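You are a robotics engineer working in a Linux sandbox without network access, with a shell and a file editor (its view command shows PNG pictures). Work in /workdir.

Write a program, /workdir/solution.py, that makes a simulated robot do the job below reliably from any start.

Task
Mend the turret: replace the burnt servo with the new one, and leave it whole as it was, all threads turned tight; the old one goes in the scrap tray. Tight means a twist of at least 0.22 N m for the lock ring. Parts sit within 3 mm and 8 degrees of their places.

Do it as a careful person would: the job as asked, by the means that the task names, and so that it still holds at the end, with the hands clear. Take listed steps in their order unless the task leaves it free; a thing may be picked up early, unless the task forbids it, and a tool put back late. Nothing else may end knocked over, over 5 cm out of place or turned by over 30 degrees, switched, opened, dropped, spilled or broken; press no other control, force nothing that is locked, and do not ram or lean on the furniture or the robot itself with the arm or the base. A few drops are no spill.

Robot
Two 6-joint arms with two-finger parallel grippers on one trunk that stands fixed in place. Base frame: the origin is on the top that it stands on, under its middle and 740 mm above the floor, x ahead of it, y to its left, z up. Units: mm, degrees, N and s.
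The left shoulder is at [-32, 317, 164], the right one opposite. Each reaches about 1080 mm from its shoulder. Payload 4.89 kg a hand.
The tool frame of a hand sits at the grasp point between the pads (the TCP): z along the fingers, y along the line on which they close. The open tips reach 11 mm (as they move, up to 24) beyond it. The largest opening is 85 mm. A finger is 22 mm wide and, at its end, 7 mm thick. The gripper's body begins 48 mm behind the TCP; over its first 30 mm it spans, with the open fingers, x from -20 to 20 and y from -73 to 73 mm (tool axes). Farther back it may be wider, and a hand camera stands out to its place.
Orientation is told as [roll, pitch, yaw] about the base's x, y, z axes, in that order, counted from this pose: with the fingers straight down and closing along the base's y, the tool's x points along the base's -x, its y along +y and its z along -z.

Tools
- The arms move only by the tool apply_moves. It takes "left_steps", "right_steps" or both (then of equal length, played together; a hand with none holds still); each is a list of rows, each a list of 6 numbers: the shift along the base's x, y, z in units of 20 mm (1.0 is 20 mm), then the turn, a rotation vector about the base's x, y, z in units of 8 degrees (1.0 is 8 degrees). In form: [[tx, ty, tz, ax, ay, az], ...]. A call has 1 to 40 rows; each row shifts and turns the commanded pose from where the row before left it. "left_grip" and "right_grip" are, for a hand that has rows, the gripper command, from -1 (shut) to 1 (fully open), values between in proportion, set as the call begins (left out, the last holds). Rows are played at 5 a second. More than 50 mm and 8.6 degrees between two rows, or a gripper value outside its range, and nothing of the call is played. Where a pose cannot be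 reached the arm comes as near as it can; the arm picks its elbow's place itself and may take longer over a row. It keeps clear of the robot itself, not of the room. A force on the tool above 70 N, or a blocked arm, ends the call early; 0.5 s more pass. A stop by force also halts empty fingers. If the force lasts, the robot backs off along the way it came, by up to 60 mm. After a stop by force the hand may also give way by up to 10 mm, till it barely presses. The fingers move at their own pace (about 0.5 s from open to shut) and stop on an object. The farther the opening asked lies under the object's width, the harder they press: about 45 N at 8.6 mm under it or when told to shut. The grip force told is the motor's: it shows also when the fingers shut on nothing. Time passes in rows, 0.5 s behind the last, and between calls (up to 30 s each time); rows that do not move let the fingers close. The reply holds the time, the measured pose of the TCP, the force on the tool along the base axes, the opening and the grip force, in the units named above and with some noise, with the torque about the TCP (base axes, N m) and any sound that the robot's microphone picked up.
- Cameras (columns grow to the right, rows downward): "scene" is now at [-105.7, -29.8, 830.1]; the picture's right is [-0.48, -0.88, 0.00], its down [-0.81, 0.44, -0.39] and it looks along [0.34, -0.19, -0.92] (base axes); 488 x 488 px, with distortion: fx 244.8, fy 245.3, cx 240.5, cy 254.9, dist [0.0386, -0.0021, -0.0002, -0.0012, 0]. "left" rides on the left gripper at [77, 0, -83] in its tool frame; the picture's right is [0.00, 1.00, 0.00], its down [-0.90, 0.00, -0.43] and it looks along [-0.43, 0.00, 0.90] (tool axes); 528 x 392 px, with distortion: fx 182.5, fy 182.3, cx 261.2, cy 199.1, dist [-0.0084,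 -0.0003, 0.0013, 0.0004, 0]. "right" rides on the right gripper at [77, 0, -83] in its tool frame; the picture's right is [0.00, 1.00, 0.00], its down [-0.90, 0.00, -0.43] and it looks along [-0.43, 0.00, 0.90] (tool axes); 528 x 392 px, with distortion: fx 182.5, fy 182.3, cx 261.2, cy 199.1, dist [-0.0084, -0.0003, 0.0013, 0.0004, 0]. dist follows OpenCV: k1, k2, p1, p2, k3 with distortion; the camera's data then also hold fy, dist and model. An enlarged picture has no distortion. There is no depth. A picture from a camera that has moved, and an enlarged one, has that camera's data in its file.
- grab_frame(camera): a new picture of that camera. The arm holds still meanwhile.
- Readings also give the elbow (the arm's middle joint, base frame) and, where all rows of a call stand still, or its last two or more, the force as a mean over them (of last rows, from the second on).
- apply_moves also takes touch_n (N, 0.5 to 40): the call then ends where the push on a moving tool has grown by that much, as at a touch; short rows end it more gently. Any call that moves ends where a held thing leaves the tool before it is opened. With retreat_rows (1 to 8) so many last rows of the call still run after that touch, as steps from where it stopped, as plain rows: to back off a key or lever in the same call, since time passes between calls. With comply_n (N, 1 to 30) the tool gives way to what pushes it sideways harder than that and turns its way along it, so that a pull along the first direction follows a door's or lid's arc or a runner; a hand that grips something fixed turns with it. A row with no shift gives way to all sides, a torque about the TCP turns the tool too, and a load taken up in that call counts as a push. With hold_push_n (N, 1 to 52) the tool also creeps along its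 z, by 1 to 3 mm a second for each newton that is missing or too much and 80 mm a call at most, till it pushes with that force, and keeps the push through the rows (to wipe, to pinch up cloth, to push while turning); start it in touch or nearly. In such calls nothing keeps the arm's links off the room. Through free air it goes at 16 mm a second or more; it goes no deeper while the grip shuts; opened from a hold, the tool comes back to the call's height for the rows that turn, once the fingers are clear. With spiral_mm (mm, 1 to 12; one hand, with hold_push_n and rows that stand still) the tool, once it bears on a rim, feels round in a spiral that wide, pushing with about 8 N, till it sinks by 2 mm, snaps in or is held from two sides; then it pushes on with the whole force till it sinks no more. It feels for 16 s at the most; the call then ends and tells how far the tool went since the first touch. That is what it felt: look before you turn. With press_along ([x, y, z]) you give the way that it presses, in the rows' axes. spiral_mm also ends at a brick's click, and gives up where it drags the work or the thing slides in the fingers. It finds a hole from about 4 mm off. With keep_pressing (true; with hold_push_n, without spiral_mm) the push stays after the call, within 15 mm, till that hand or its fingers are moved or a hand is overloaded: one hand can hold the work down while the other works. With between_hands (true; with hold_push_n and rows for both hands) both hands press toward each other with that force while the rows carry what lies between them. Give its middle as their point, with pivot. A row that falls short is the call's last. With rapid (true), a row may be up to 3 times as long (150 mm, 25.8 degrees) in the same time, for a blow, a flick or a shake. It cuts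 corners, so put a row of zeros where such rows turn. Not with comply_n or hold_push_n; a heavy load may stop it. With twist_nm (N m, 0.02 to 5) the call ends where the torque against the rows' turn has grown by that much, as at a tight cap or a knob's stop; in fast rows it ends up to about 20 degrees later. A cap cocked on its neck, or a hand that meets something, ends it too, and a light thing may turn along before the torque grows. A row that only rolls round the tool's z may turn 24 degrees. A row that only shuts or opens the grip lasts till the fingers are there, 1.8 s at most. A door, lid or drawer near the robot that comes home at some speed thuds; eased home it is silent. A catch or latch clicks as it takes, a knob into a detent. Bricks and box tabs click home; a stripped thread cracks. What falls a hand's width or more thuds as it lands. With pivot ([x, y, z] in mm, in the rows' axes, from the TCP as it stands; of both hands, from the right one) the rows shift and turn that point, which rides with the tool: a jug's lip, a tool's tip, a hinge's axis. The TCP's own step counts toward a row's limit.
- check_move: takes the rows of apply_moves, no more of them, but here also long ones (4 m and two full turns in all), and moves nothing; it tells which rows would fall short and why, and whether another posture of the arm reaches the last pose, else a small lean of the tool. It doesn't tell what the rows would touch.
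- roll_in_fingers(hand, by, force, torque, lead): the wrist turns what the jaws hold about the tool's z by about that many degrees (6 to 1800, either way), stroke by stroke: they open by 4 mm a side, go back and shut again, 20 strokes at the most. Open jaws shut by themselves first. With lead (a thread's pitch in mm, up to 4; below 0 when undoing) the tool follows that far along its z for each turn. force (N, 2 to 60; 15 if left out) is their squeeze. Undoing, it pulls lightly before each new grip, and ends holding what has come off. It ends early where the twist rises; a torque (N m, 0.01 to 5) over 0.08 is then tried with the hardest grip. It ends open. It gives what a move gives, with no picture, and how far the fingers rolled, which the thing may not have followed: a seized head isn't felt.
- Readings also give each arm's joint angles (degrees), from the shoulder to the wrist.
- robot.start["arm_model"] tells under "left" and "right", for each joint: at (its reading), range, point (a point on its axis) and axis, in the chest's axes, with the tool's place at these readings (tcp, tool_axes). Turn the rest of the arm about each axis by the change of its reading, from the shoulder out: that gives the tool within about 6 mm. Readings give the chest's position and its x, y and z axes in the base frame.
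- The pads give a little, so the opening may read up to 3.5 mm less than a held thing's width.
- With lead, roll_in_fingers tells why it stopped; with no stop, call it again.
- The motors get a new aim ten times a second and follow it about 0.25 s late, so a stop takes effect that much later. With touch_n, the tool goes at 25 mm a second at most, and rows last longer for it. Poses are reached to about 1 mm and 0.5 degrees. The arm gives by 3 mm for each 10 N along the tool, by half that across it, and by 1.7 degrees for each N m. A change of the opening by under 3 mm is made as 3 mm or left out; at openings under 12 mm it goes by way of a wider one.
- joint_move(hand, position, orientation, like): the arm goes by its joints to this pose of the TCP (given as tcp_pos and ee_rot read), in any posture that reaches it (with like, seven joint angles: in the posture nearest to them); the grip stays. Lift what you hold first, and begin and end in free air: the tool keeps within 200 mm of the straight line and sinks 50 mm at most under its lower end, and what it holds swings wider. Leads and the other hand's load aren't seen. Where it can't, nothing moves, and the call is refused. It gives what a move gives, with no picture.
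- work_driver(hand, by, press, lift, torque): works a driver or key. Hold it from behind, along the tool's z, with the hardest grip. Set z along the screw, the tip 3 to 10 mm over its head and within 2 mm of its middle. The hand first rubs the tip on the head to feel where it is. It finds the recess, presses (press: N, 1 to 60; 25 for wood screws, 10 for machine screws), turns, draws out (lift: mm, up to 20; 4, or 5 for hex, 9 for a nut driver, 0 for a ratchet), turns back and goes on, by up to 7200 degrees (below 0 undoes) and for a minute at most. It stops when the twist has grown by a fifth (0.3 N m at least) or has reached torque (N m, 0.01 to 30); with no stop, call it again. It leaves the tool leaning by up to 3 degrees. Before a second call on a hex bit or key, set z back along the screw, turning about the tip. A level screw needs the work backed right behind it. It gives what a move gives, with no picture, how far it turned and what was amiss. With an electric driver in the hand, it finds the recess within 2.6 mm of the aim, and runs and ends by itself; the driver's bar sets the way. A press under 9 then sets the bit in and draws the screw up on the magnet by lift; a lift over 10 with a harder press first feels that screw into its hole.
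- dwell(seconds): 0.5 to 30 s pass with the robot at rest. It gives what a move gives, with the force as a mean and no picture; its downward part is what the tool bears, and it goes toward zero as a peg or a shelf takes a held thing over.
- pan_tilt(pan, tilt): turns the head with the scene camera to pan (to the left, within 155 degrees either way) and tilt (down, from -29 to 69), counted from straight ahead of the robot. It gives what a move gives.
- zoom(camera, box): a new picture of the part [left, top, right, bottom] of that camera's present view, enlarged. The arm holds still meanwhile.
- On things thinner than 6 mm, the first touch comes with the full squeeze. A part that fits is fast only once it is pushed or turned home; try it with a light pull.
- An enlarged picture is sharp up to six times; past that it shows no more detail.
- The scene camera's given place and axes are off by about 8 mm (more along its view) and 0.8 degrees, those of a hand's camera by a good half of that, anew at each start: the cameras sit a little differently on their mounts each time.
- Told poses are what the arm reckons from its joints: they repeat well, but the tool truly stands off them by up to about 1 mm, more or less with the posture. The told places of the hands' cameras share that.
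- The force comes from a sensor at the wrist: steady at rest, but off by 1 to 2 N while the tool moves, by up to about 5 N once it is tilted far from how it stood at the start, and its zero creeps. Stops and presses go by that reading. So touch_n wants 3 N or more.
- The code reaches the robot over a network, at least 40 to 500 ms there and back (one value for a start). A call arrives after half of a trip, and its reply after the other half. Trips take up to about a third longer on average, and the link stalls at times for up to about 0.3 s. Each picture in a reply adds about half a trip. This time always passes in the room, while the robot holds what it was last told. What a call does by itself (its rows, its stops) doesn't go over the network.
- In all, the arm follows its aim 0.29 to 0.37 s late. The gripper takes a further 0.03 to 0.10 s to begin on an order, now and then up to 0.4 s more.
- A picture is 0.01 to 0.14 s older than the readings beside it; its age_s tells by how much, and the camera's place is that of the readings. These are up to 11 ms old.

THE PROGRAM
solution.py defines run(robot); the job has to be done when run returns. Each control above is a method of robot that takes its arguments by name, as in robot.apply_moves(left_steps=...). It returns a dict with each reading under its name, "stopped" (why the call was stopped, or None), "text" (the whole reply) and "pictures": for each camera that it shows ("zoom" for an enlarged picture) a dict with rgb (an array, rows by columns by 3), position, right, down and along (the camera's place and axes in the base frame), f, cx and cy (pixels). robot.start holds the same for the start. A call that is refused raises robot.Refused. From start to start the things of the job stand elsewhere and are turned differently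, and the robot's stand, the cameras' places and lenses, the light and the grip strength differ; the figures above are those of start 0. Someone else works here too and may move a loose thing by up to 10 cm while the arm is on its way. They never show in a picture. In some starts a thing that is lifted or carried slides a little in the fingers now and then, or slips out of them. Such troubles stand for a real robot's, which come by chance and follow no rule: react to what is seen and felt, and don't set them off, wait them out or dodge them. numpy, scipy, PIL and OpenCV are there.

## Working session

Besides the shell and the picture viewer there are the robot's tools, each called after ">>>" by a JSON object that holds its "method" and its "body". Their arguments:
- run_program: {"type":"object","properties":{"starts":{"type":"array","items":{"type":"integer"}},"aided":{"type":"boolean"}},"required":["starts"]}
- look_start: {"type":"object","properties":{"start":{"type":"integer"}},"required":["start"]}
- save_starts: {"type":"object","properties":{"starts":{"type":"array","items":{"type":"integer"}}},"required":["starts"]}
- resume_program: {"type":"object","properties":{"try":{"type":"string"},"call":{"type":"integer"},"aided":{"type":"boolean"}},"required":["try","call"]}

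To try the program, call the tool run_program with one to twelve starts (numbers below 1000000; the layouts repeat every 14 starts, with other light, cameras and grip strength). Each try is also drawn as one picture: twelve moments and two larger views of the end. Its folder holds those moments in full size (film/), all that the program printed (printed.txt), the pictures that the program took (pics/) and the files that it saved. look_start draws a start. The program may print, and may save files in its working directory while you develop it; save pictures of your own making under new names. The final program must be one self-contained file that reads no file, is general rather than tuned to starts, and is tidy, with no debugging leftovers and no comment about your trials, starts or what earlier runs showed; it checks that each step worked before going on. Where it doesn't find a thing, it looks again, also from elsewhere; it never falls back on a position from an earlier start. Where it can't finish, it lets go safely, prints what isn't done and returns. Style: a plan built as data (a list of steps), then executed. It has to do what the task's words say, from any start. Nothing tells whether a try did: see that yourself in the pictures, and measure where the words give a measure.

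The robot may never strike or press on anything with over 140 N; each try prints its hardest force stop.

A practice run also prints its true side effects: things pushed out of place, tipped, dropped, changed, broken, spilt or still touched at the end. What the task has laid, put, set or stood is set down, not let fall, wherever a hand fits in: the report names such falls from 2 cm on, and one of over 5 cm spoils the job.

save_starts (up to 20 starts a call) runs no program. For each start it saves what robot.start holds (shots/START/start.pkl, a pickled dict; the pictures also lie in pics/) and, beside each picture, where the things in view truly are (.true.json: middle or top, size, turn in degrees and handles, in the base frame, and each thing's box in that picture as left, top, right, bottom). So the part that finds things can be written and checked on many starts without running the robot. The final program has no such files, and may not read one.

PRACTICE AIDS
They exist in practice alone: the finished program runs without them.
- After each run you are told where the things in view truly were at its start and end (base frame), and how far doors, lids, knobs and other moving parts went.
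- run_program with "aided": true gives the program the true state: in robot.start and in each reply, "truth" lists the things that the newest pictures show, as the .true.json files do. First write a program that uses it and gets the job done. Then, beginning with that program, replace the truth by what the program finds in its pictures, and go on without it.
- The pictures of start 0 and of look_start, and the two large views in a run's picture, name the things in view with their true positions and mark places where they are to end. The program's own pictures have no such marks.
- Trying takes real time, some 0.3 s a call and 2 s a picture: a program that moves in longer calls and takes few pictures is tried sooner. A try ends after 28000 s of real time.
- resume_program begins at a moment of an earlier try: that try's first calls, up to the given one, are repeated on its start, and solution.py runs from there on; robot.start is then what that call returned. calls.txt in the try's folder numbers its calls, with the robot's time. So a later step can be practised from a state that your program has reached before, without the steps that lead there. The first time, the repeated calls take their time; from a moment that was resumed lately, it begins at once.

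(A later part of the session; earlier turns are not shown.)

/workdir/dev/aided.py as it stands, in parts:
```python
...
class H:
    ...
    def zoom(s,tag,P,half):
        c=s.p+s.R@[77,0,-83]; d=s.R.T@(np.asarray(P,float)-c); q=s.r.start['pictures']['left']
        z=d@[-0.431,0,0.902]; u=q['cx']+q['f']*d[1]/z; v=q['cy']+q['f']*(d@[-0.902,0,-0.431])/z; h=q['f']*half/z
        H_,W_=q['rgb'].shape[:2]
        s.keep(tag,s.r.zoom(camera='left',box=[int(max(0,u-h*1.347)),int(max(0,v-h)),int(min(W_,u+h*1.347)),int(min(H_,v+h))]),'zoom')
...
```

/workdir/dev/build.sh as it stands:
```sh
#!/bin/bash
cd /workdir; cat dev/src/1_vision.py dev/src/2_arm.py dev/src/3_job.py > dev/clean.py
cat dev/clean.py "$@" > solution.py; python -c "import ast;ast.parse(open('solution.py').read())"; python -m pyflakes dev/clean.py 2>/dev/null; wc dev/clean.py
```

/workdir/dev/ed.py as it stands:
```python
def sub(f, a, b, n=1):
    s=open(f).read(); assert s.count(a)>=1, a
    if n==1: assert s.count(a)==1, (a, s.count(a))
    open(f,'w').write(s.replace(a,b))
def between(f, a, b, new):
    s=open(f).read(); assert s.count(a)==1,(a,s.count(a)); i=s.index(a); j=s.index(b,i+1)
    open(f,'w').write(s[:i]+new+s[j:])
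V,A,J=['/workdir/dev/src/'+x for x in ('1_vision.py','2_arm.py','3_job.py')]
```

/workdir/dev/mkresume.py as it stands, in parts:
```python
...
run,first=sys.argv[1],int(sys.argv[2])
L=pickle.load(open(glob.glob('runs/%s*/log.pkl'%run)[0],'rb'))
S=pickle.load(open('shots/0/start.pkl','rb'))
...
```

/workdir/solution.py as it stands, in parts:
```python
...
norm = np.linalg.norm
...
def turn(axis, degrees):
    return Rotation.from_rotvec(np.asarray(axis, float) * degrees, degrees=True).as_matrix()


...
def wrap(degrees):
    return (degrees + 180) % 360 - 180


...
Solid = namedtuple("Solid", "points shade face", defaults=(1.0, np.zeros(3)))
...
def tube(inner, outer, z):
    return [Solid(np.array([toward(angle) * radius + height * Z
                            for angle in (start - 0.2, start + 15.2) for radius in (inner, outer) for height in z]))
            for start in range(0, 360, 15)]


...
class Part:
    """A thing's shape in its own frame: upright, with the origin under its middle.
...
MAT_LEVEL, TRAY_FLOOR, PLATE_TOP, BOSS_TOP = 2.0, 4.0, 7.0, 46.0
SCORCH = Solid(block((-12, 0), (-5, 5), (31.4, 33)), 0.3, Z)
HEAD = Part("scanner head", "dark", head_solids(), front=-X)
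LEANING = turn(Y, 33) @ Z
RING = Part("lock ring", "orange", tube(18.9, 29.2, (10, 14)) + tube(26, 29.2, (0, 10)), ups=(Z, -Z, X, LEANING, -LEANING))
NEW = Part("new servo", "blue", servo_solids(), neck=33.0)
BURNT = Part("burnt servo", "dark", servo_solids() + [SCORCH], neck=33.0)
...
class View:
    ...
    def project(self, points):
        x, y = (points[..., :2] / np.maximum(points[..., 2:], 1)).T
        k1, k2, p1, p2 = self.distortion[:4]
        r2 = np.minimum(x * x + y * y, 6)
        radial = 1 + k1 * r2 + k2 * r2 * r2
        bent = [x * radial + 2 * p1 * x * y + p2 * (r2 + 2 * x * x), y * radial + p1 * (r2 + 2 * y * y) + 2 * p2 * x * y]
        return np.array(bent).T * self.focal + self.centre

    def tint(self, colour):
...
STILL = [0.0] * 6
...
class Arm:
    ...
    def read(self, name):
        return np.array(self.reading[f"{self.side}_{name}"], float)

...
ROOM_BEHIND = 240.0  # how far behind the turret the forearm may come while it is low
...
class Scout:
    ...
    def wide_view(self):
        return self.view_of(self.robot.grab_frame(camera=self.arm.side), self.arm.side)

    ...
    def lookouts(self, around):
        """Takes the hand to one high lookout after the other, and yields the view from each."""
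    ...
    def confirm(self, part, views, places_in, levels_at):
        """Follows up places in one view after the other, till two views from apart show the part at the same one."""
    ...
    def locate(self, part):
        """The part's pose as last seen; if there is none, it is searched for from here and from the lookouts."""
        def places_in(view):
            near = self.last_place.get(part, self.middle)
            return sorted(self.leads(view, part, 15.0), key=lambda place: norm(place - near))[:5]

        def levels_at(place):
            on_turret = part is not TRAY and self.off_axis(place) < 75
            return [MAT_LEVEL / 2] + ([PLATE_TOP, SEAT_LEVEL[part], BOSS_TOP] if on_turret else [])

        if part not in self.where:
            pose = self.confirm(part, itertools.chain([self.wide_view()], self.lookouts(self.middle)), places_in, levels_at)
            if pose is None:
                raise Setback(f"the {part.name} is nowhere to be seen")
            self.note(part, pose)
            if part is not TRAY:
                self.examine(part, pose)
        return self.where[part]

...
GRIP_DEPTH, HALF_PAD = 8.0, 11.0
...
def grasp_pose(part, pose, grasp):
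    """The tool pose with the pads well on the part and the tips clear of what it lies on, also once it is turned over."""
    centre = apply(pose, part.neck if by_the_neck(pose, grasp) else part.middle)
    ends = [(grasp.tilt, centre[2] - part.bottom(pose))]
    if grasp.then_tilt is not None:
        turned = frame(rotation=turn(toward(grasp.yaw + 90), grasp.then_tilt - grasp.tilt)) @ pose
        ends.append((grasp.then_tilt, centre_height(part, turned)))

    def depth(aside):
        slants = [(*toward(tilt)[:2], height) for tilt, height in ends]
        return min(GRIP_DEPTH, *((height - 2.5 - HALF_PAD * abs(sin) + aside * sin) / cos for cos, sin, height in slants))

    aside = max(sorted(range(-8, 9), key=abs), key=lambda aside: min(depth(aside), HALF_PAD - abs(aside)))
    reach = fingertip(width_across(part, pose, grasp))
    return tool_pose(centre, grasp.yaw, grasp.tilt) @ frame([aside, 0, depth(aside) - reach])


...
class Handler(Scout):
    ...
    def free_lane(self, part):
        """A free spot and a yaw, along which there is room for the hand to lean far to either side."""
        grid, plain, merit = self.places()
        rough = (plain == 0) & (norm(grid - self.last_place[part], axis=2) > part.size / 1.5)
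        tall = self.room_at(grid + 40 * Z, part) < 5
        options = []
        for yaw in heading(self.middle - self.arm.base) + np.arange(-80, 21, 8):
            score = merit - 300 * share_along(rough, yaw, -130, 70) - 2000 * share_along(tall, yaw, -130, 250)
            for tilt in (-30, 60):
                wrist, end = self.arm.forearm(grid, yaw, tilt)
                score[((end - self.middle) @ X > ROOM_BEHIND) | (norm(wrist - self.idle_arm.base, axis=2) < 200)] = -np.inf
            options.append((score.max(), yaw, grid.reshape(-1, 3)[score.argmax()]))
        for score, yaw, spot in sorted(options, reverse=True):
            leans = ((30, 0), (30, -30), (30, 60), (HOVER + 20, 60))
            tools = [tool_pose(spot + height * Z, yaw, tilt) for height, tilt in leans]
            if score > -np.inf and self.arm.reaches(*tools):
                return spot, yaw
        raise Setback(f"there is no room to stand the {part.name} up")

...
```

```bash
cd /workdir && python - <<'E'
exec(open('dev/ed.py').read())
sub(V,'''LEANING = turn(Y, 33) @ Z
RING = Part("lock ring", "orange", tube(18.9, 29.2, (10, 14)) + tube(26, 29.2, (0, 10)), ups=(Z, -Z, X, LEANING, -LEANING))''',
'''RING = Part("lock ring", "orange", tube(18.9, 29.2, (10, 14)) + tube(26, 29.2, (0, 10)),
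            ups=(Z, -Z, X, PROPPED, -PROPPED))''')
sub(V,'''SCORCH = Solid(''','''PROPPED = turn(Y, 33) @ Z  # up, in a ring that leans on something
SCORCH = Solid(''')
sub(J,'''            pose = self.confirm(part, itertools.chain([self.wide_view()], self.lookouts(self.middle)), places_in, levels_at)
''','''            views = itertools.chain([self.wide_view()], self.lookouts(self.middle))
            pose = self.confirm(part, views, places_in, levels_at)
''')
sub(J,'''                score[((end - self.middle) @ X > ROOM_BEHIND) | (norm(wrist - self.idle_arm.base, axis=2) < 200)] = -np.inf
''','''                score[(end - self.middle) @ X > ROOM_BEHIND] = -np.inf
                score[norm(wrist - self.idle_arm.base, axis=2) < 200] = -np.inf
''')
E
dev/build.sh; awk 'length>120 {print FILENAME": "FNR": "length}' solution.py
python - <<'E'
import ast,re,collections
src=open('/workdir/solution.py').read(); t=ast.parse(src)
defs=set()
for n in ast.walk(t):
    if isinstance(n,(ast.FunctionDef,ast.ClassDef)): defs.add(n.name)
for n in t.body:
    if isinstance(n,ast.Assign):
        for x in ast.walk(n):
            if isinstance(x,ast.Name) and isinstance(x.ctx,ast.Store): defs.add(x.id)
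    if isinstance(n,(ast.Import,ast.ImportFrom)):
        for a in n.names: defs.add(a.asname or a.name)
use=collections.Counter()
for n in ast.walk(t):
    if isinstance(n,ast.Name) and isinstance(n.ctx,ast.Load): use[n.id]+=1
    if isinstance(n,ast.Attribute) and isinstance(n.ctx,ast.Load): use[n.attr]+=1
print('unused',[d for d in defs if not use[d]])
attrs={n.attr for n in ast.walk(t) if isinstance(n,ast.Attribute) and isinstance(n.ctx,ast.Store)}
print('unused attrs',[a for a in attrs if not use[a]])
for f in ast.walk(t):
    if isinstance(f,ast.FunctionDef):
        st={x.id for x in ast.walk(f) if isinstance(x,ast.Name) and isinstance(x.ctx,ast.Store)}|{a.arg for a in f.args.args}
        ld={x.id for x in ast.walk(f) if isinstance(x,ast.Name) and isinstance(x.ctx,ast.Load)}
        if st-ld-{'_','self'}: print(f.name,st-ld-{'_','self'})
E
```

```text
 1367  7851 66466 dev/clean.py
solution.py: 221: 121
solution.py: 837: 122
solution.py: 846: 122
unused ['run']
unused attrs []
```

```bash
cd /workdir && python - <<'E'
exec(open('dev/ed.py').read())
sub(V,'''        bent = [x * radial + 2 * p1 * x * y + p2 * (r2 + 2 * x * x), y * radial + p1 * (r2 + 2 * y * y) + 2 * p2 * x * y]
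''','''        bent = [x * radial + 2 * p1 * x * y + p2 * (r2 + 2 * x * x),
                y * radial + 2 * p2 * x * y + p1 * (r2 + 2 * y * y)]
''')
sub(J,'''"""The tool pose with the pads well on the part and the tips clear of what it lies on, also once it is turned over."""''',
'''"""The tool pose with the pads well on the part and the tips clear of the ground, also once it is turned over."""''')
sub(J,'''        return min(GRIP_DEPTH, *((height - 2.5 - HALF_PAD * abs(sin) + aside * sin) / cos for cos, sin, height in slants))
''','''        room = [(height - 2.5 - HALF_PAD * abs(sin) + aside * sin) / cos for cos, sin, height in slants]
        return min(GRIP_DEPTH, *room)
''')
E
dev/build.sh; awk 'length>120 {print FILENAME": "FNR": "length}' solution.py; grep -n "open(\|truth\|pickle\|print(" solution.py
```

```text
 1369  7852 66497 dev/clean.py
1357:            print(f"{step.purpose}: {trouble}")
1367:            print("Not done: " + "; ".join(step.purpose for step in PLAN[done:]) + ".")
1369:    print("The turret is mended.")
```

>>> {"method": "run_program", "body": {"starts": [100,101,102,103,104,105,106,107,108,109,110,111]}}

```text
start 100: the program ran to its end; ended at 499 s after 242 calls; force stops 0; side effects: none; picture: runs/031_start100/film.png
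truly, at the start (base frame, mm): new servo middle [365.0, -399.0, 24.0], turned 76.0 degrees; scanner head middle [233.0, -313.0, 75.0], turned -90.0 degrees; lock ring middle [235.0, -305.0, 42.0], turned -90.0 degrees; burnt servo middle [235.0, -305.0, 44.0], turned -90.0 degrees; scrap tray top [263.0, -137.0, 4.0], turned -76.0 degrees; leaflet middle [547.0, -387.0, 133.0], turned -83.0 degrees; red-topped wall middle [372.0, 104.0, 23.0], turned -90.0 degrees; red-topped wall middle [326.0, 104.0, 23.0], turned -90.0 degrees; red scrap tray middle [263.0, -137.0, 13.0], turned -76.0 degrees; green-topped wall middle [280.0, 104.0, 23.0], turned -90.0 degrees
truly, at the end (base frame, mm): new servo middle [235.0, -305.0, 44.0], turned -90.0 degrees; scanner head middle [234.0, -313.0, 75.0], turned -90.0 degrees; lock ring middle [235.0, -305.0, 43.0], turned 131.0 degrees; burnt servo middle [263.0, -140.0, 26.0], turned -166.0 degrees; scrap tray top [263.0, -137.0, 4.0], turned -76.0 degrees; red scrap tray middle [263.0, -137.0, 13.0], turned -76.0 degrees; red-topped wall middle [326.0, 104.0, 23.0], turned -90.0 degrees; green-topped wall middle [280.0, 104.0, 23.0], turned -90.0 degrees; red-topped wall middle [372.0, 104.0, 23.0], turned -90.0 degrees; red-topped wall middle [234.0, 104.0, 23.0], turned -90.0 degrees; red-topped wall middle [188.0, 104.0, 23.0], turned -90.0 degrees; leaflet middle [547.0, -387.0, 133.0], turned -83.0 degrees
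The turret is mended.

start 101: the program ran to its end; ended at 469 s after 253 calls; force stops 0; side effects: none; picture: runs/031_start101/film.png
truly, at the start (base frame, mm): new servo middle [254.0, -425.0, 24.0], turned 123.0 degrees; scanner head middle [233.0, -313.0, 75.0], turned -90.0 degrees; lock ring middle [235.0, -305.0, 42.0], turned -90.0 degrees; burnt servo middle [235.0, -305.0, 44.0], turned -90.0 degrees; scrap tray top [232.0, -110.0, 4.0], turned -91.0 degrees; leaflet middle [568.0, -402.0, 133.0], turned -91.0 degrees; red-topped wall middle [372.0, 104.0, 23.0], turned -90.0 degrees; red-topped wall middle [326.0, 104.0, 23.0], turned -90.0 degrees; green-topped wall middle [280.0, 104.0, 23.0], turned -90.0 degrees; red-topped wall middle [234.0, 104.0, 23.0], turned -90.0 degrees; red scrap tray middle [232.0, -110.0, 13.0], turned -91.0 degrees; red-topped wall middle [188.0, 104.0, 23.0], turned -90.0 degrees
truly, at the end (base frame, mm): new servo middle [235.0, -305.0, 44.0], turned -90.0 degrees; scanner head middle [233.0, -313.0, 75.0], turned -90.0 degrees; lock ring middle [235.0, -305.0, 43.0], turned -50.0 degrees; burnt servo middle [234.0, -116.0, 26.0], turned -1.0 degrees; scrap tray top [232.0, -110.0, 4.0], turned -91.0 degrees; red scrap tray middle [232.0, -110.0, 13.0], turned -91.0 degrees; green-topped wall middle [280.0, 104.0, 23.0], turned -90.0 degrees; red-topped wall middle [234.0, 104.0, 23.0], turned -90.0 degrees; red-topped wall middle [326.0, 104.0, 23.0], turned -90.0 degrees; red-topped wall middle [188.0, 104.0, 23.0], turned -90.0 degrees; red-topped wall middle [372.0, 104.0, 23.0], turned -90.0 degrees; folded orange t-shirt middle [-80.0, -876.0, 52.0], turned 171.0 degrees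; leaflet middle [568.0, -402.0, 133.0], turned -91.0 degrees
The turret is mended.

start 102: the program ran to its end; ended at 427 s after 260 calls; force stops 0; side effects: none; picture: runs/031_start102/film.png
truly, at the start (base frame, mm): new servo middle [310.0, -339.0, 24.0], turned -151.0 degrees; scanner head middle [233.0, -313.0, 75.0], turned -90.0 degrees; lock ring middle [235.0, -305.0, 42.0], turned -90.0 degrees; burnt servo middle [235.0, -305.0, 44.0], turned -90.0 degrees; scrap tray top [219.0, -138.0, 4.0], turned -88.0 degrees; leaflet middle [567.0, -388.0, 133.0], turned -92.0 degrees; red-topped wall middle [372.0, 104.0, 23.0], turned -90.0 degrees; red-topped wall middle [326.0, 104.0, 23.0], turned -90.0 degrees; green-topped wall middle [280.0, 104.0, 23.0], turned -90.0 degrees; red-topped wall middle [234.0, 104.0, 23.0], turned -90.0 degrees; red scrap tray middle [219.0, -138.0, 13.0], turned -88.0 degrees; red-topped wall middle [188.0, 104.0, 23.0], turned -90.0 degrees
truly, at the end (base frame, mm): new servo middle [235.0, -305.0, 44.0], turned -90.0 degrees; scanner head middle [233.0, -313.0, 75.0], turned -90.0 degrees; lock ring middle [235.0, -305.0, 43.0], turned 8.0 degrees; burnt servo middle [220.0, -143.0, 26.0], turned -178.0 degrees; scrap tray top [219.0, -138.0, 4.0], turned -88.0 degrees; red scrap tray middle [219.0, -138.0, 13.0], turned -88.0 degrees; green-topped wall middle [280.0, 104.0, 23.0], turned -90.0 degrees; red-topped wall middle [234.0, 104.0, 23.0], turned -90.0 degrees; red-topped wall middle [326.0, 104.0, 23.0], turned -90.0 degrees; red-topped wall middle [188.0, 104.0, 23.0], turned -90.0 degrees; red-topped wall middle [372.0, 104.0, 23.0], turned -90.0 degrees; folded orange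 t-shirt middle [-80.0, -876.0, 52.0], turned 171.0 degrees; folded orange t-shirt middle [-74.0, -877.0, 31.0], turned 172.0 degrees; folded orange t-shirt middle [-72.0, -869.0, 10.0], turned 169.0 degrees; leaflet middle [567.0, -388.0, 133.0], turned -92.0 degrees
The turret is mended.

start 103: the program ran to its end; ended at 428 s after 269 calls; force stops 0; side effects: none; picture: runs/031_start103/film.png
truly, at the start (base frame, mm): new servo middle [358.0, -474.0, 24.0], turned -46.0 degrees; scanner head middle [233.0, -313.0, 75.0], turned -90.0 degrees; lock ring middle [235.0, -305.0, 42.0], turned -90.0 degrees; burnt servo middle [235.0, -305.0, 44.0], turned -90.0 degrees; scrap tray top [184.0, -125.0, 4.0], turned -79.0 degrees; red-topped wall middle [372.0, 104.0, 23.0], turned -90.0 degrees; red-topped wall middle [326.0, 104.0, 23.0], turned -90.0 degrees; green-topped wall middle [280.0, 104.0, 23.0], turned -90.0 degrees; red-topped wall middle [234.0, 104.0, 23.0], turned -90.0 degrees; leaflet middle [560.0, -391.0, 133.0], turned -93.0 degrees; red-topped wall middle [188.0, 104.0, 23.0], turned -90.0 degrees; red scrap tray middle [184.0, -125.0, 13.0], turned -79.0 degrees; leaflet middle [537.0, 330.0, 133.0], turned -90.0 degrees
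truly, at the end (base frame, mm): new servo middle [235.0, -305.0, 44.0], turned -90.0 degrees; scanner head middle [234.0, -313.0, 75.0], turned -90.0 degrees; lock ring middle [235.0, -305.0, 43.0], turned -20.0 degrees; burnt servo middle [184.0, -127.0, 26.0], turned -169.0 degrees; scrap tray top [184.0, -125.0, 4.0], turned -79.0 degrees; red scrap tray middle [184.0, -125.0, 13.0], turned -79.0 degrees; red-topped wall middle [234.0, 104.0, 23.0], turned -90.0 degrees; red-topped wall middle [188.0, 104.0, 23.0], turned -90.0 degrees; green-topped wall middle [280.0, 104.0, 23.0], turned -90.0 degrees; red-topped wall middle [326.0, 104.0, 23.0], turned -90.0 degrees; red-topped wall middle [372.0, 104.0, 23.0], turned -90.0 degrees
The turret is mended.

start 104: the program ran to its end; ended at 459 s after 291 calls; force stops 0; side effects: none; picture: runs/031_start104/film.png
truly, at the start (base frame, mm): new servo middle [275.0, -369.0, 24.0], turned -2.0 degrees; scanner head middle [233.0, -313.0, 75.0], turned -90.0 degrees; lock ring middle [235.0, -305.0, 42.0], turned -90.0 degrees; burnt servo middle [235.0, -305.0, 44.0], turned -90.0 degrees; scrap tray top [158.0, -132.0, 4.0], turned -85.0 degrees; red-topped wall middle [372.0, 104.0, 23.0], turned -90.0 degrees; red-topped wall middle [326.0, 104.0, 23.0], turned -90.0 degrees; leaflet middle [561.0, -382.0, 133.0], turned -86.0 degrees; green-topped wall middle [280.0, 104.0, 23.0], turned -90.0 degrees; red-topped wall middle [234.0, 104.0, 23.0], turned -90.0 degrees; red-topped wall middle [188.0, 104.0, 23.0], turned -90.0 degrees; red scrap tray middle [158.0, -132.0, 13.0], turned -85.0 degrees
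truly, at the end (base frame, mm): new servo middle [235.0, -305.0, 44.0], turned -90.0 degrees; scanner head middle [233.0, -313.0, 75.0], turned -91.0 degrees; lock ring middle [235.0, -305.0, 43.0], turned -49.0 degrees; burnt servo middle [160.0, -137.0, 26.0], turned -175.0 degrees; scrap tray top [158.0, -132.0, 4.0], turned -85.0 degrees; red scrap tray middle [158.0, -132.0, 13.0], turned -85.0 degrees; red-topped wall middle [188.0, 104.0, 23.0], turned -90.0 degrees; red-topped wall middle [234.0, 104.0, 23.0], turned -90.0 degrees; green-topped wall middle [280.0, 104.0, 23.0], turned -90.0 degrees; red-topped wall middle [326.0, 104.0, 23.0], turned -90.0 degrees; red-topped wall middle [372.0, 104.0, 23.0], turned -90.0 degrees
put the new servo in: the part slipped out of the fingers
The turret is mended.

start 105: the program ran to its end; ended at 500 s after 254 calls; force stops 0; side effects: none; picture: runs/031_start105/film.png
truly, at the start (base frame, mm): new servo middle [264.0, -441.0, 24.0], turned -51.0 degrees; scanner head middle [233.0, -313.0, 75.0], turned -90.0 degrees; lock ring middle [235.0, -305.0, 42.0], turned -90.0 degrees; scrap tray top [240.0, -126.0, 4.0], turned -58.0 degrees; leaflet middle [539.0, -404.0, 133.0], turned -93.0 degrees; red-topped wall middle [372.0, 104.0, 23.0], turned -90.0 degrees; red-topped wall middle [326.0, 104.0, 23.0], turned -90.0 degrees; red scrap tray middle [240.0, -126.0, 13.0], turned -58.0 degrees; green-topped wall middle [280.0, 104.0, 23.0], turned -90.0 degrees
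truly, at the end (base frame, mm): new servo middle [235.0, -305.0, 44.0], turned -90.0 degrees; scanner head middle [234.0, -314.0, 75.0], turned -90.0 degrees; lock ring middle [235.0, -305.0, 43.0], turned -55.0 degrees; burnt servo middle [241.0, -129.0, 26.0], turned -148.0 degrees; scrap tray top [240.0, -126.0, 4.0], turned -58.0 degrees; red scrap tray middle [240.0, -126.0, 13.0], turned -58.0 degrees; green-topped wall middle [280.0, 104.0, 23.0], turned -90.0 degrees; red-topped wall middle [326.0, 104.0, 23.0], turned -90.0 degrees; red-topped wall middle [234.0, 104.0, 23.0], turned -90.0 degrees; red-topped wall middle [372.0, 104.0, 23.0], turned -90.0 degrees; red-topped wall middle [188.0, 104.0, 23.0], turned -90.0 degrees; leaflet middle [539.0, -404.0, 133.0], turned -93.0 degrees; folded orange t-shirt middle [-80.0, -876.0, 52.0], turned 171.0 degrees
The turret is mended.

start 106: the program ran to its end; ended at 488 s after 276 calls; force stops 0; side effects: none; picture: runs/031_start106/film.png
truly, at the start (base frame, mm): new servo middle [158.0, -300.0, 24.0], turned 176.0 degrees; scanner head middle [233.0, -313.0, 75.0], turned -90.0 degrees; lock ring middle [235.0, -305.0, 42.0], turned -90.0 degrees; scrap tray top [220.0, -126.0, 4.0], turned -65.0 degrees; red-topped wall middle [372.0, 104.0, 23.0], turned -90.0 degrees; leaflet middle [548.0, -389.0, 133.0], turned -89.0 degrees; red-topped wall middle [326.0, 104.0, 23.0], turned -90.0 degrees; green-topped wall middle [280.0, 104.0, 23.0], turned -90.0 degrees; red-topped wall middle [234.0, 104.0, 23.0], turned -90.0 degrees; red scrap tray middle [220.0, -126.0, 13.0], turned -65.0 degrees; leaflet middle [537.0, 330.0, 133.0], turned -90.0 degrees; red-topped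 wall middle [188.0, 104.0, 23.0], turned -90.0 degrees
truly, at the end (base frame, mm): new servo middle [235.0, -305.0, 44.0], turned -90.0 degrees; scanner head middle [233.0, -313.0, 75.0], turned -90.0 degrees; lock ring middle [235.0, -305.0, 43.0], turned -51.0 degrees; burnt servo middle [219.0, -128.0, 26.0], turned -155.0 degrees; scrap tray top [220.0, -126.0, 4.0], turned -65.0 degrees; red scrap tray middle [220.0, -126.0, 13.0], turned -65.0 degrees; green-topped wall middle [280.0, 104.0, 23.0], turned -90.0 degrees; red-topped wall middle [234.0, 104.0, 23.0], turned -90.0 degrees; red-topped wall middle [326.0, 104.0, 23.0], turned -90.0 degrees; red-topped wall middle [188.0, 104.0, 23.0], turned -90.0 degrees; red-topped wall middle [372.0, 104.0, 23.0], turned -90.0 degrees; leaflet middle [548.0, -389.0, 133.0], turned -89.0 degrees
put the head back on: the scanner head is no longer between the fingers
The turret is mended.

start 107: the program ran to its end; ended at 425 s after 252 calls; force stops 0; side effects: none; picture: runs/031_start107/film.png
truly, at the start (base frame, mm): new servo middle [247.0, -438.0, 24.0], turned 65.0 degrees; scanner head middle [233.0, -313.0, 75.0], turned -90.0 degrees; lock ring middle [235.0, -305.0, 42.0], turned -90.0 degrees; burnt servo middle [235.0, -305.0, 44.0], turned -90.0 degrees; scrap tray top [210.0, -122.0, 4.0], turned -82.0 degrees; leaflet middle [565.0, -388.0, 133.0], turned -92.0 degrees; red-topped wall middle [372.0, 104.0, 23.0], turned -90.0 degrees; red-topped wall middle [326.0, 104.0, 23.0], turned -90.0 degrees; green-topped wall middle [280.0, 104.0, 23.0], turned -90.0 degrees; leaflet middle [537.0, 330.0, 133.0], turned -90.0 degrees
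truly, at the end (base frame, mm): new servo middle [235.0, -305.0, 44.0], turned -90.0 degrees; scanner head middle [233.0, -313.0, 75.0], turned -90.0 degrees; lock ring middle [235.0, -305.0, 43.0], turned -50.0 degrees; burnt servo middle [211.0, -126.0, 26.0], turned -172.0 degrees; scrap tray top [210.0, -122.0, 4.0], turned -82.0 degrees; red scrap tray middle [210.0, -122.0, 13.0], turned -82.0 degrees; red-topped wall middle [234.0, 104.0, 23.0], turned -90.0 degrees; green-topped wall middle [280.0, 104.0, 23.0], turned -90.0 degrees; red-topped wall middle [188.0, 104.0, 23.0], turned -90.0 degrees; red-topped wall middle [326.0, 104.0, 23.0], turned -90.0 degrees; red-topped wall middle [372.0, 104.0, 23.0], turned -90.0 degrees; leaflet middle [565.0, -388.0, 133.0], turned -92.0 degrees
The turret is mended.

start 108: the program ran to its end; ended at 453 s after 246 calls; force stops 0; side effects: none; picture: runs/031_start108/film.png
truly, at the start (base frame, mm): new servo middle [356.0, -416.0, 24.0], turned 10.0 degrees; scanner head middle [233.0, -313.0, 75.0], turned -90.0 degrees; lock ring middle [235.0, -305.0, 42.0], turned -90.0 degrees; burnt servo middle [235.0, -305.0, 44.0], turned -90.0 degrees; scrap tray top [235.0, -128.0, 4.0], turned -126.0 degrees; leaflet middle [558.0, -377.0, 133.0], turned -91.0 degrees; red-topped wall middle [372.0, 104.0, 23.0], turned -90.0 degrees; red-topped wall middle [326.0, 104.0, 23.0], turned -90.0 degrees; green-topped wall middle [280.0, 104.0, 23.0], turned -90.0 degrees; red-topped wall middle [234.0, 104.0, 23.0], turned -90.0 degrees; red scrap tray middle [235.0, -128.0, 13.0], turned -126.0 degrees; red-topped wall middle [188.0, 104.0, 23.0], turned -90.0 degrees
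truly, at the end (base frame, mm): new servo middle [235.0, -305.0, 44.0], turned -90.0 degrees; scanner head middle [233.0, -313.0, 75.0], turned -90.0 degrees; lock ring middle [235.0, -305.0, 43.0], turned -51.0 degrees; burnt servo middle [235.0, -129.0, 26.0], turned -36.0 degrees; scrap tray top [235.0, -128.0, 4.0], turned -126.0 degrees; red scrap tray middle [235.0, -128.0, 13.0], turned -126.0 degrees; green-topped wall middle [280.0, 104.0, 23.0], turned -90.0 degrees; red-topped wall middle [234.0, 104.0, 23.0], turned -90.0 degrees; red-topped wall middle [326.0, 104.0, 23.0], turned -90.0 degrees; red-topped wall middle [188.0, 104.0, 23.0], turned -90.0 degrees; red-topped wall middle [372.0, 104.0, 23.0], turned -90.0 degrees; leaflet middle [558.0, -377.0, 133.0], turned -91.0 degrees
The turret is mended.

start 109: the program ran to its end; ended at 452 s after 246 calls; force stops 0; side effects: none; picture: runs/031_start109/film.png
truly, at the start (base frame, mm): new servo middle [250.0, -412.0, 24.0], turned 3.0 degrees; scanner head middle [283.0, -263.0, 75.0], turned -90.0 degrees; lock ring middle [285.0, -255.0, 42.0], turned -90.0 degrees; burnt servo middle [285.0, -255.0, 44.0], turned -90.0 degrees; scrap tray top [255.0, -94.0, 4.0], turned -81.0 degrees; red-topped wall middle [376.0, 154.0, 23.0], turned -90.0 degrees; red-topped wall middle [422.0, 154.0, 23.0], turned -90.0 degrees; leaflet middle [598.0, -333.0, 133.0], turned -91.0 degrees; green-topped wall middle [330.0, 154.0, 23.0], turned -90.0 degrees; red-topped wall middle [284.0, 154.0, 23.0], turned -90.0 degrees; red scrap tray middle [255.0, -94.0, 13.0], turned -81.0 degrees; red-topped wall middle [238.0, 154.0, 23.0], turned -90.0 degrees
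truly, at the end (base frame, mm): new servo middle [285.0, -255.0, 44.0], turned -90.0 degrees; scanner head middle [283.0, -263.0, 75.0], turned -90.0 degrees; lock ring middle [285.0, -255.0, 43.0], turned 7.0 degrees; burnt servo middle [256.0, -100.0, 26.0], turned -171.0 degrees; scrap tray top [255.0, -94.0, 4.0], turned -81.0 degrees; red scrap tray middle [255.0, -94.0, 13.0], turned -81.0 degrees; red-topped wall middle [284.0, 154.0, 23.0], turned -90.0 degrees; green-topped wall middle [330.0, 154.0, 23.0], turned -90.0 degrees; red-topped wall middle [238.0, 154.0, 23.0], turned -90.0 degrees; red-topped wall middle [376.0, 154.0, 23.0], turned -90.0 degrees; red-topped wall middle [422.0, 154.0, 23.0], turned -90.0 degrees; leaflet middle [598.0, -333.0, 133.0], turned -91.0 degrees
The turret is mended.

start 110: the program ran to its end; ended at 454 s after 271 calls; force stops 0; side effects: none; picture: runs/031_start110/film.png
truly, at the start (base frame, mm): new servo middle [421.0, -306.0, 24.0], turned 50.0 degrees; scanner head middle [283.0, -313.0, 75.0], turned -90.0 degrees; lock ring middle [285.0, -305.0, 42.0], turned -90.0 degrees; burnt servo middle [285.0, -305.0, 44.0], turned -90.0 degrees; scrap tray top [195.0, -159.0, 4.0], turned -70.0 degrees; red-topped wall middle [422.0, 104.0, 23.0], turned -90.0 degrees; red-topped wall middle [376.0, 104.0, 23.0], turned -90.0 degrees; green-topped wall middle [330.0, 104.0, 23.0], turned -90.0 degrees; leaflet middle [610.0, -378.0, 133.0], turned -89.0 degrees; red-topped wall middle [284.0, 104.0, 23.0], turned -90.0 degrees; folded orange t-shirt middle [-30.0, -876.0, 52.0], turned 171.0 degrees; leaflet middle [587.0, 330.0, 133.0], turned -90.0 degrees; folded orange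 t-shirt middle [-24.0, -877.0, 31.0], turned 172.0 degrees
truly, at the end (base frame, mm): new servo middle [285.0, -305.0, 44.0], turned -90.0 degrees; scanner head middle [283.0, -313.0, 75.0], turned -90.0 degrees; lock ring middle [285.0, -305.0, 43.0], turned -110.0 degrees; burnt servo middle [195.0, -160.0, 26.0], turned -160.0 degrees; scrap tray top [195.0, -159.0, 4.0], turned -70.0 degrees; red scrap tray middle [195.0, -159.0, 13.0], turned -70.0 degrees; red-topped wall middle [238.0, 104.0, 23.0], turned -90.0 degrees; red-topped wall middle [284.0, 104.0, 23.0], turned -90.0 degrees; green-topped wall middle [330.0, 104.0, 23.0], turned -90.0 degrees; red-topped wall middle [376.0, 104.0, 23.0], turned -90.0 degrees; red-topped wall middle [422.0, 104.0, 23.0], turned -90.0 degrees
screw the lock ring on tight: the lock ring is no longer between the fingers
The turret is mended.

start 111: the program ran to its end; ended at 417 s after 258 calls; force stops 0; side effects: none; picture: runs/031_start111/film.png
truly, at the start (base frame, mm): new servo middle [235.0, -437.0, 24.0], turned 101.0 degrees; scanner head middle [233.0, -313.0, 75.0], turned -90.0 degrees; lock ring middle [235.0, -305.0, 42.0], turned -90.0 degrees; scrap tray top [190.0, -136.0, 4.0], turned -110.0 degrees; red-topped wall middle [372.0, 104.0, 23.0], turned -90.0 degrees; red-topped wall middle [326.0, 104.0, 23.0], turned -90.0 degrees; leaflet middle [560.0, -395.0, 133.0], turned -90.0 degrees; green-topped wall middle [280.0, 104.0, 23.0], turned -90.0 degrees; red-topped wall middle [234.0, 104.0, 23.0], turned -90.0 degrees; leaflet middle [537.0, 330.0, 133.0], turned -90.0 degrees; red-topped wall middle [188.0, 104.0, 23.0], turned -90.0 degrees; red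 scrap tray middle [190.0, -136.0, 13.0], turned -110.0 degrees
truly, at the end (base frame, mm): new servo middle [235.0, -305.0, 44.0], turned -90.0 degrees; scanner head middle [233.0, -314.0, 75.0], turned -90.0 degrees; lock ring middle [235.0, -305.0, 43.0], turned -50.0 degrees; burnt servo middle [188.0, -143.0, 26.0], turned -19.0 degrees; scrap tray top [190.0, -136.0, 4.0], turned -110.0 degrees; red scrap tray middle [190.0, -136.0, 13.0], turned -110.0 degrees; red-topped wall middle [234.0, 104.0, 23.0], turned -90.0 degrees; red-topped wall middle [188.0, 104.0, 23.0], turned -90.0 degrees; green-topped wall middle [280.0, 104.0, 23.0], turned -90.0 degrees; red-topped wall middle [326.0, 104.0, 23.0], turned -90.0 degrees; red-topped wall middle [372.0, 104.0, 23.0], turned -90.0 degrees
The turret is mended.
```

```bash
cd /workdir && ls runs/031_start100/pics | tail -8; cat > dev/ends.py <<'E'
"""usage: ends.py RUNPREFIX : the last look at the turret and at the tray in each try"""
import sys,glob,cv2,numpy as np
tiles=[]
for d in sorted(glob.glob('runs/%s*'%sys.argv[1])):
    p=sorted(glob.glob(d+'/pics/*zoom.png'))
    row=[cv2.resize(cv2.imread(f),(260,193),interpolation=cv2.INTER_AREA) for f in (p[-3],p[-2])]
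    t=np.hstack(row); cv2.putText(t,d.split('start')[1],(4,16),0,0.55,(0,255,255),2); tiles.append(t)
while len(tiles)%3: tiles.append(tiles[0]*0)
cv2.imwrite('/tmp/ends.png',np.vstack([np.hstack(tiles[i:i+3]) for i in range(0,len(tiles),3)]))
E
python dev/ends.py 031; cat runs/031_start104/printed.txt; for s in 104 106 110; do ls runs/031_start$s/pics | grep png | tr '\n' ' '; echo; done
```

```text
275_zoom.json
275_zoom.png
277_zoom.json
277_zoom.png
281_zoom.json
281_zoom.png
282_zoom.json
282_zoom.png
put the new servo in: the part slipped out of the fingers
The turret is mended.
000_left.png 000_right.png 000_scene.png 005_left.png 013_left.png 014_zoom.png 018_left.png 019_zoom.png 023_zoom.png 026_zoom.png 028_zoom.png 030_zoom.png 031_left.png 033_zoom.png 037_left.png 038_zoom.png 043_zoom.png 047_zoom.png 050_zoom.png 051_left.png 053_zoom.png 057_left.png 058_zoom.png 062_left.png 063_zoom.png 066_left.png 071_zoom.png 077_zoom.png 088_zoom.png 093_left.png 143_zoom.png 155_zoom.png 160_zoom.png 165_zoom.png 170_zoom.png 178_left.png 179_zoom.png 183_left.png 184_zoom.png 189_zoom.png 192_zoom.png 195_zoom.png 201_zoom.png 209_zoom.png 215_zoom.png 223_zoom.png 225_zoom.png 229_zoom.png 235_zoom.png 240_zoom.png 296_zoom.png 298_zoom.png 302_zoom.png 308_zoom.png 313_zoom.png 324_zoom.png 326_zoom.png 329_zoom.png 330_zoom.png 
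000_left.png 000_right.png 000_scene.png 005_left.png 008_left.png 010_zoom.png 013_left.png 014_zoom.png 018_zoom.png 021_zoom.png 023_zoom.png 026_zoom.png 027_left.png 028_zoom.png 033_left.png 034_zoom.png 038_zoom.png 041_zoom.png 045_left.png 046_zoom.png 051_left.png 052_zoom.png 055_left.png 060_zoom.png 066_zoom.png 078_zoom.png 082_left.png 133_zoom.png 146_zoom.png 151_zoom.png 156_zoom.png 161_zoom.png 167_zoom.png 175_zoom.png 177_zoom.png 181_zoom.png 187_zoom.png 192_zoom.png 249_zoom.png 251_zoom.png 255_zoom.png 261_zoom.png 263_left.png 264_zoom.png 268_left.png 269_zoom.png 273_zoom.png 276_zoom.png 280_zoom.png 284_zoom.png 292_zoom.png 298_zoom.png 308_zoom.png 310_zoom.png 314_zoom.png 315_zoom.png 
000_left.png 000_right.png 000_scene.png 005_left.png 008_left.png 009_zoom.png 013_left.png 014_zoom.png 018_zoom.png 021_zoom.png 023_zoom.png 026_zoom.png 027_left.png 028_zoom.png 033_left.png 034_zoom.png 038_zoom.png 041_zoom.png 045_zoom.png 046_left.png 047_zoom.png 052_left.png 053_zoom.png 056_left.png 057_zoom.png 060_left.png 065_zoom.png 071_zoom.png 082_zoom.png 087_left.png 136_zoom.png 148_zoom.png 153_zoom.png 158_zoom.png 163_zoom.png 170_zoom.png 181_zoom.png 183_zoom.png 187_zoom.png 194_zoom.png 196_left.png 197_zoom.png 201_left.png 202_zoom.png 206_zoom.png 209_zoom.png 213_zoom.png 219_zoom.png 225_zoom.png 275_zoom.png 277_zoom.png 282_zoom.png 287_zoom.png 292_zoom.png 303_zoom.png 305_zoom.png 308_zoom.png 309_zoom.png 
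```

View /tmp/ends.png

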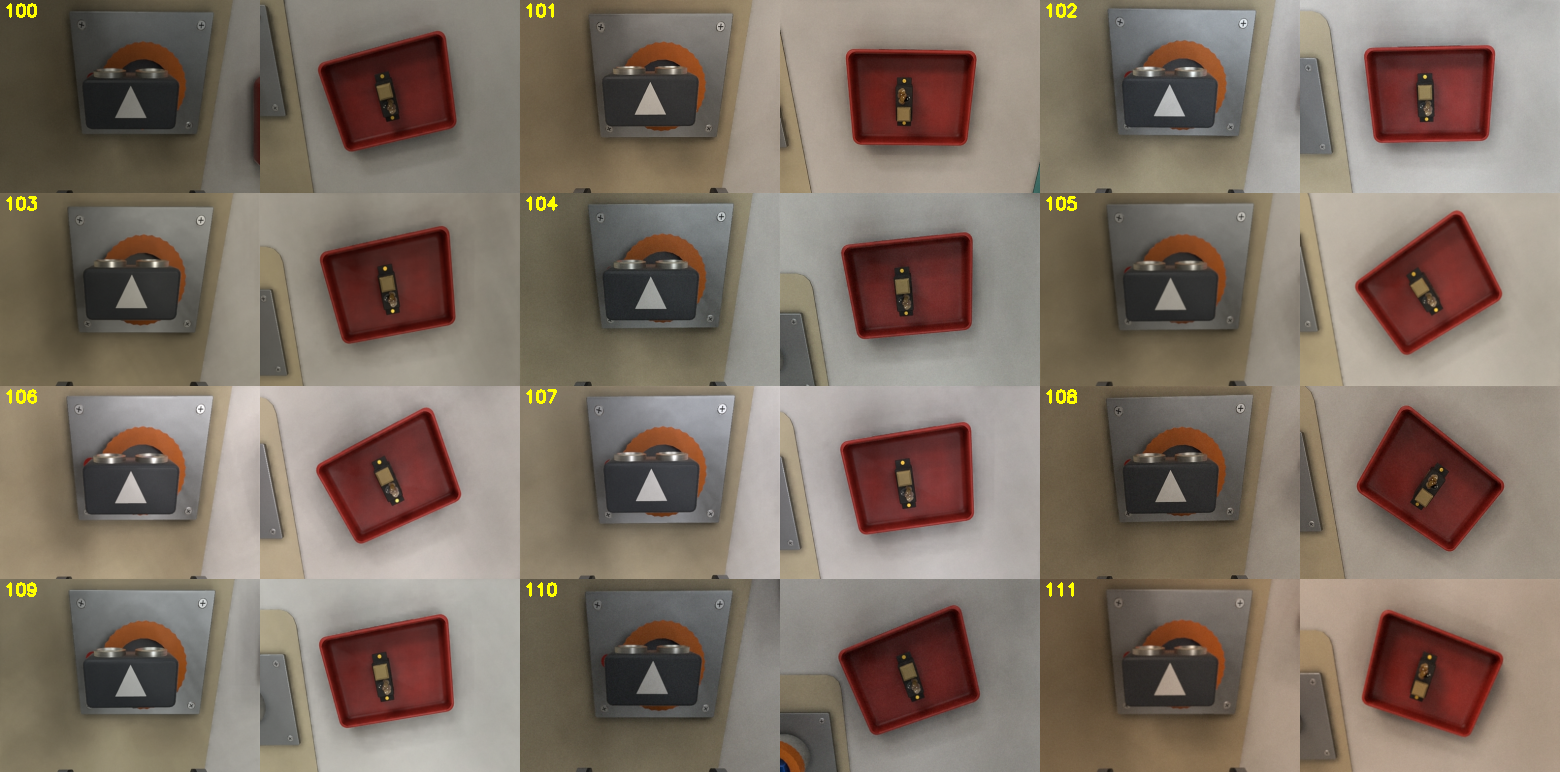

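```bash
cd /workdir && python - <<'E'
import cv2,numpy as np
rows=[(104,['160_zoom','165_zoom','170_zoom','178_left','179_zoom']),(106,['255_zoom','261_zoom','263_left','264_zoom','269_zoom']),(110,['187_zoom','194_zoom','196_left','197_zoom','202_zoom'])]
out=[]
for s,ps in rows:
    r=[]
    for p in ps:
        t=cv2.resize(cv2.imread(f'runs/031_start{s}/pics/{p}.png'),(320,238),interpolation=cv2.INTER_AREA); cv2.putText(t,f'{s} {p}',(4,16),0,0.55,(0,255,255),2); r.append(t)
    out.append(np.hstack(r))
cv2.imwrite('/tmp/m.png',np.vstack(out))
E
tail -45 runs/031_start101/calls.txt | tr '\n' ';'; ls runs/031_start101/pics | grep zoom.png | tail -9 | tr '\n' ' '
```

```text
209 402.2 s apply_moves;210 403.8 s apply_moves;211 405.3 s apply_moves;212 406.8 s apply_moves;213 408.4 s apply_moves;214 409.9 s apply_moves;215 411.4 s apply_moves;216 413.2 s apply_moves;217 415.1 s apply_moves;218 416.5 s apply_moves;219 416.8 s zoom;220 418.8 s apply_moves;221 419.1 s zoom;222 421.5 s check_move;223 421.8 s check_move;224 424.9 s apply_moves;225 425.2 s zoom;226 426.9 s apply_moves;227 428.7 s apply_moves;228 430.0 s apply_moves;229 432.8 s apply_moves;230 433.9 s apply_moves;231 434.2 s zoom;232 436.7 s apply_moves;233 437.0 s check_move;234 440.0 s apply_moves;235 442.5 s apply_moves;236 442.8 s zoom;237 443.4 s check_move;238 444.7 s apply_moves;239 446.0 s apply_moves;240 447.4 s apply_moves;241 448.7 s apply_moves;242 453.9 s apply_moves;243 455.6 s apply_moves;244 457.2 s apply_moves;245 458.5 s apply_moves;246 458.8 s zoom;247 460.5 s apply_moves;248 460.8 s zoom;249 463.1 s apply_moves;250 465.6 s apply_moves;251 465.9 s zoom;252 466.4 s zoom;253 468.5 s apply_moves;259_zoom.png 261_zoom.png 265_zoom.png 271_zoom.png 277_zoom.png 287_zoom.png 289_zoom.png 293_zoom.png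 294_zoom.png 
```

View /tmp/m.png

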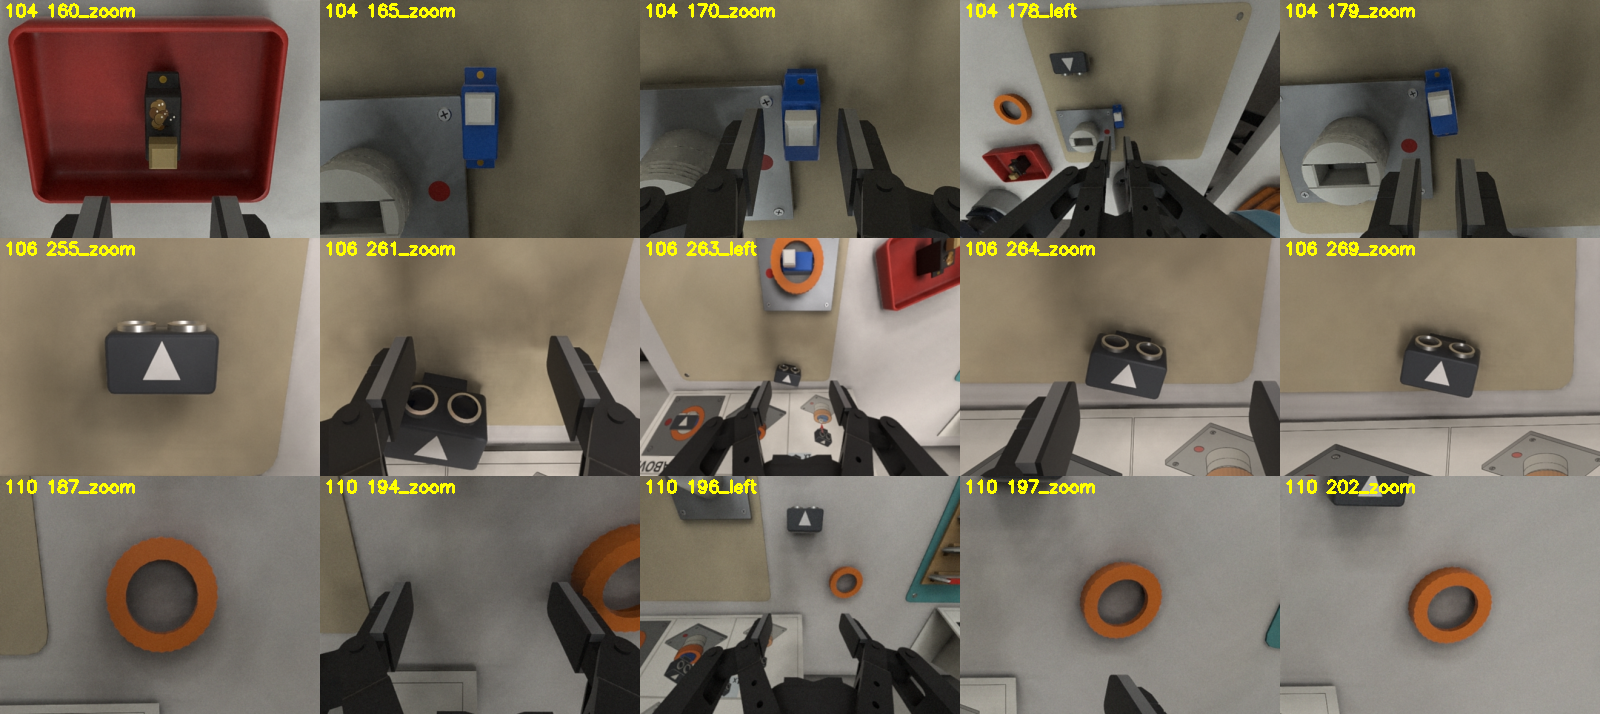

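```bash
cd /workdir && cp solution.py dev/final_v1.py && cat > dev/probe3.py <<'E'

def run(robot):
    go = lambda rows, **k: robot.apply_moves(left_steps=rows, **k)
    r = go([STILL] * 3); zero = r['left_wrist_torque'][2]; print(r['left_tcp_pos'], r['left_grip_width'], r['left_wrist_torque'])
    r = go([STILL] * 4, left_grip=-1); y0 = r['left_ee_rot'][2]; print(r['left_grip_width'], r['left_wrist_torque'])
    for name, way, count in (('on', -1, 3), ('back', 1, 30), ('on', -1, 30)):
        out = []
        for _ in range(count):
            r = go([[0, 0, 0, 0, 0, way * 0.15], STILL, STILL])
            out.append('%.0f:%.2f' % (wrap(r['left_ee_rot'][2] - y0), r['left_wrist_torque'][2] - zero))
            if way < 0 and r['left_wrist_torque'][2] - zero > 0.45: break
        print(name, ' '.join(out))
    go([STILL] * 3, left_grip=0.7)
E
dev/build.sh dev/probe3.py
```

```text
 1369  7852 66497 dev/clean.py
```

>>> {"method": "resume_program", "body": {"try": "031_start101", "call": 216}}

```text
start 101: the program ran to its end; ended at 513 s after 64 calls; force stops 0; side effects: none; picture: runs/032_start101/film.png
truly, at the start (base frame, mm): new servo middle [254.0, -425.0, 24.0], turned 123.0 degrees; scanner head middle [233.0, -313.0, 75.0], turned -90.0 degrees; lock ring middle [235.0, -305.0, 42.0], turned -90.0 degrees; burnt servo middle [235.0, -305.0, 44.0], turned -90.0 degrees; scrap tray top [232.0, -110.0, 4.0], turned -91.0 degrees; leaflet middle [568.0, -402.0, 133.0], turned -91.0 degrees; red-topped wall middle [372.0, 104.0, 23.0], turned -90.0 degrees; red-topped wall middle [326.0, 104.0, 23.0], turned -90.0 degrees; green-topped wall middle [280.0, 104.0, 23.0], turned -90.0 degrees; red-topped wall middle [234.0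, 104.0, 23.0], turned -90.0 degrees; red scrap tray middle [232.0, -110.0, 13.0], turned -91.0 degrees; red-topped wall middle [188.0, 104.0, 23.0], turned -90.0 degrees
truly, at the end (base frame, mm): new servo middle [235.0, -305.0, 44.0], turned -90.0 degrees; scanner head middle [362.0, -305.0, 19.0], turned -90.0 degrees; lock ring middle [235.0, -305.0, 42.0], turned -50.0 degrees; burnt servo middle [234.0, -116.0, 26.0], turned -1.0 degrees; scrap tray top [232.0, -110.0, 4.0], turned -91.0 degrees; red scrap tray middle [232.0, -110.0, 13.0], turned -91.0 degrees; leaflet middle [568.0, -402.0, 133.0], turned -91.0 degrees; red-topped wall middle [234.0, 104.0, 23.0], turned -90.0 degrees; green-topped wall middle [280.0, 104.0, 23.0], turned -90.0 degrees; red-topped wall middle [188.0, 104.0, 23.0], turned -90.0 degrees; red-topped wall middle [326.0, 104.0, 23.0], turned -90.0 degrees; red-topped wall middle [372.0, 104.0, 23.0], turned -90.0 degrees; folded orange t-shirt middle [-80.0, -876.0, 52.0], turned 171.0 degrees
[235.1, -305.7, 57.6] 72.9 [0.08, 0.13, 0.0]
58.8 [0.09, 0.15, 0.01]
on -0:0.87
back 0:0.03 0:-0.30 1:-0.29 3:-0.31 4:-0.30 5:-0.30 6:-0.30 8:-0.29 9:-0.28 10:-0.25 11:-0.24 12:-0.24 14:-0.22 15:-0.20 16:-0.18 18:-0.04 19:-0.05 20:-0.05 21:-0.04 22:-0.04 24:-0.04 25:-0.04 26:-0.05 27:-0.07 28:-0.05 30:-0.04 31:-0.04 32:-0.05 33:-0.04 34:-0.03
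on 33:0.03 32:0.04 31:0.04 30:0.04 29:0.03 28:0.05 26:0.04 25:0.03 24:0.03 23:0.03 21:0.02 20:0.02 19:0.02 18:0.03 17:0.02 16:0.18 15:0.19 14:0.20 12:0.22 11:0.23 10:0.24 8:0.27 8:0.27 6:0.30 5:0.30 4:0.30 3:0.30 1:0.29 0:0.30 0:0.76
```

```bash
cd /workdir && dev/build.sh && cmp solution.py dev/final_v1.py
```

```text
 1369  7852 66497 dev/clean.py
```

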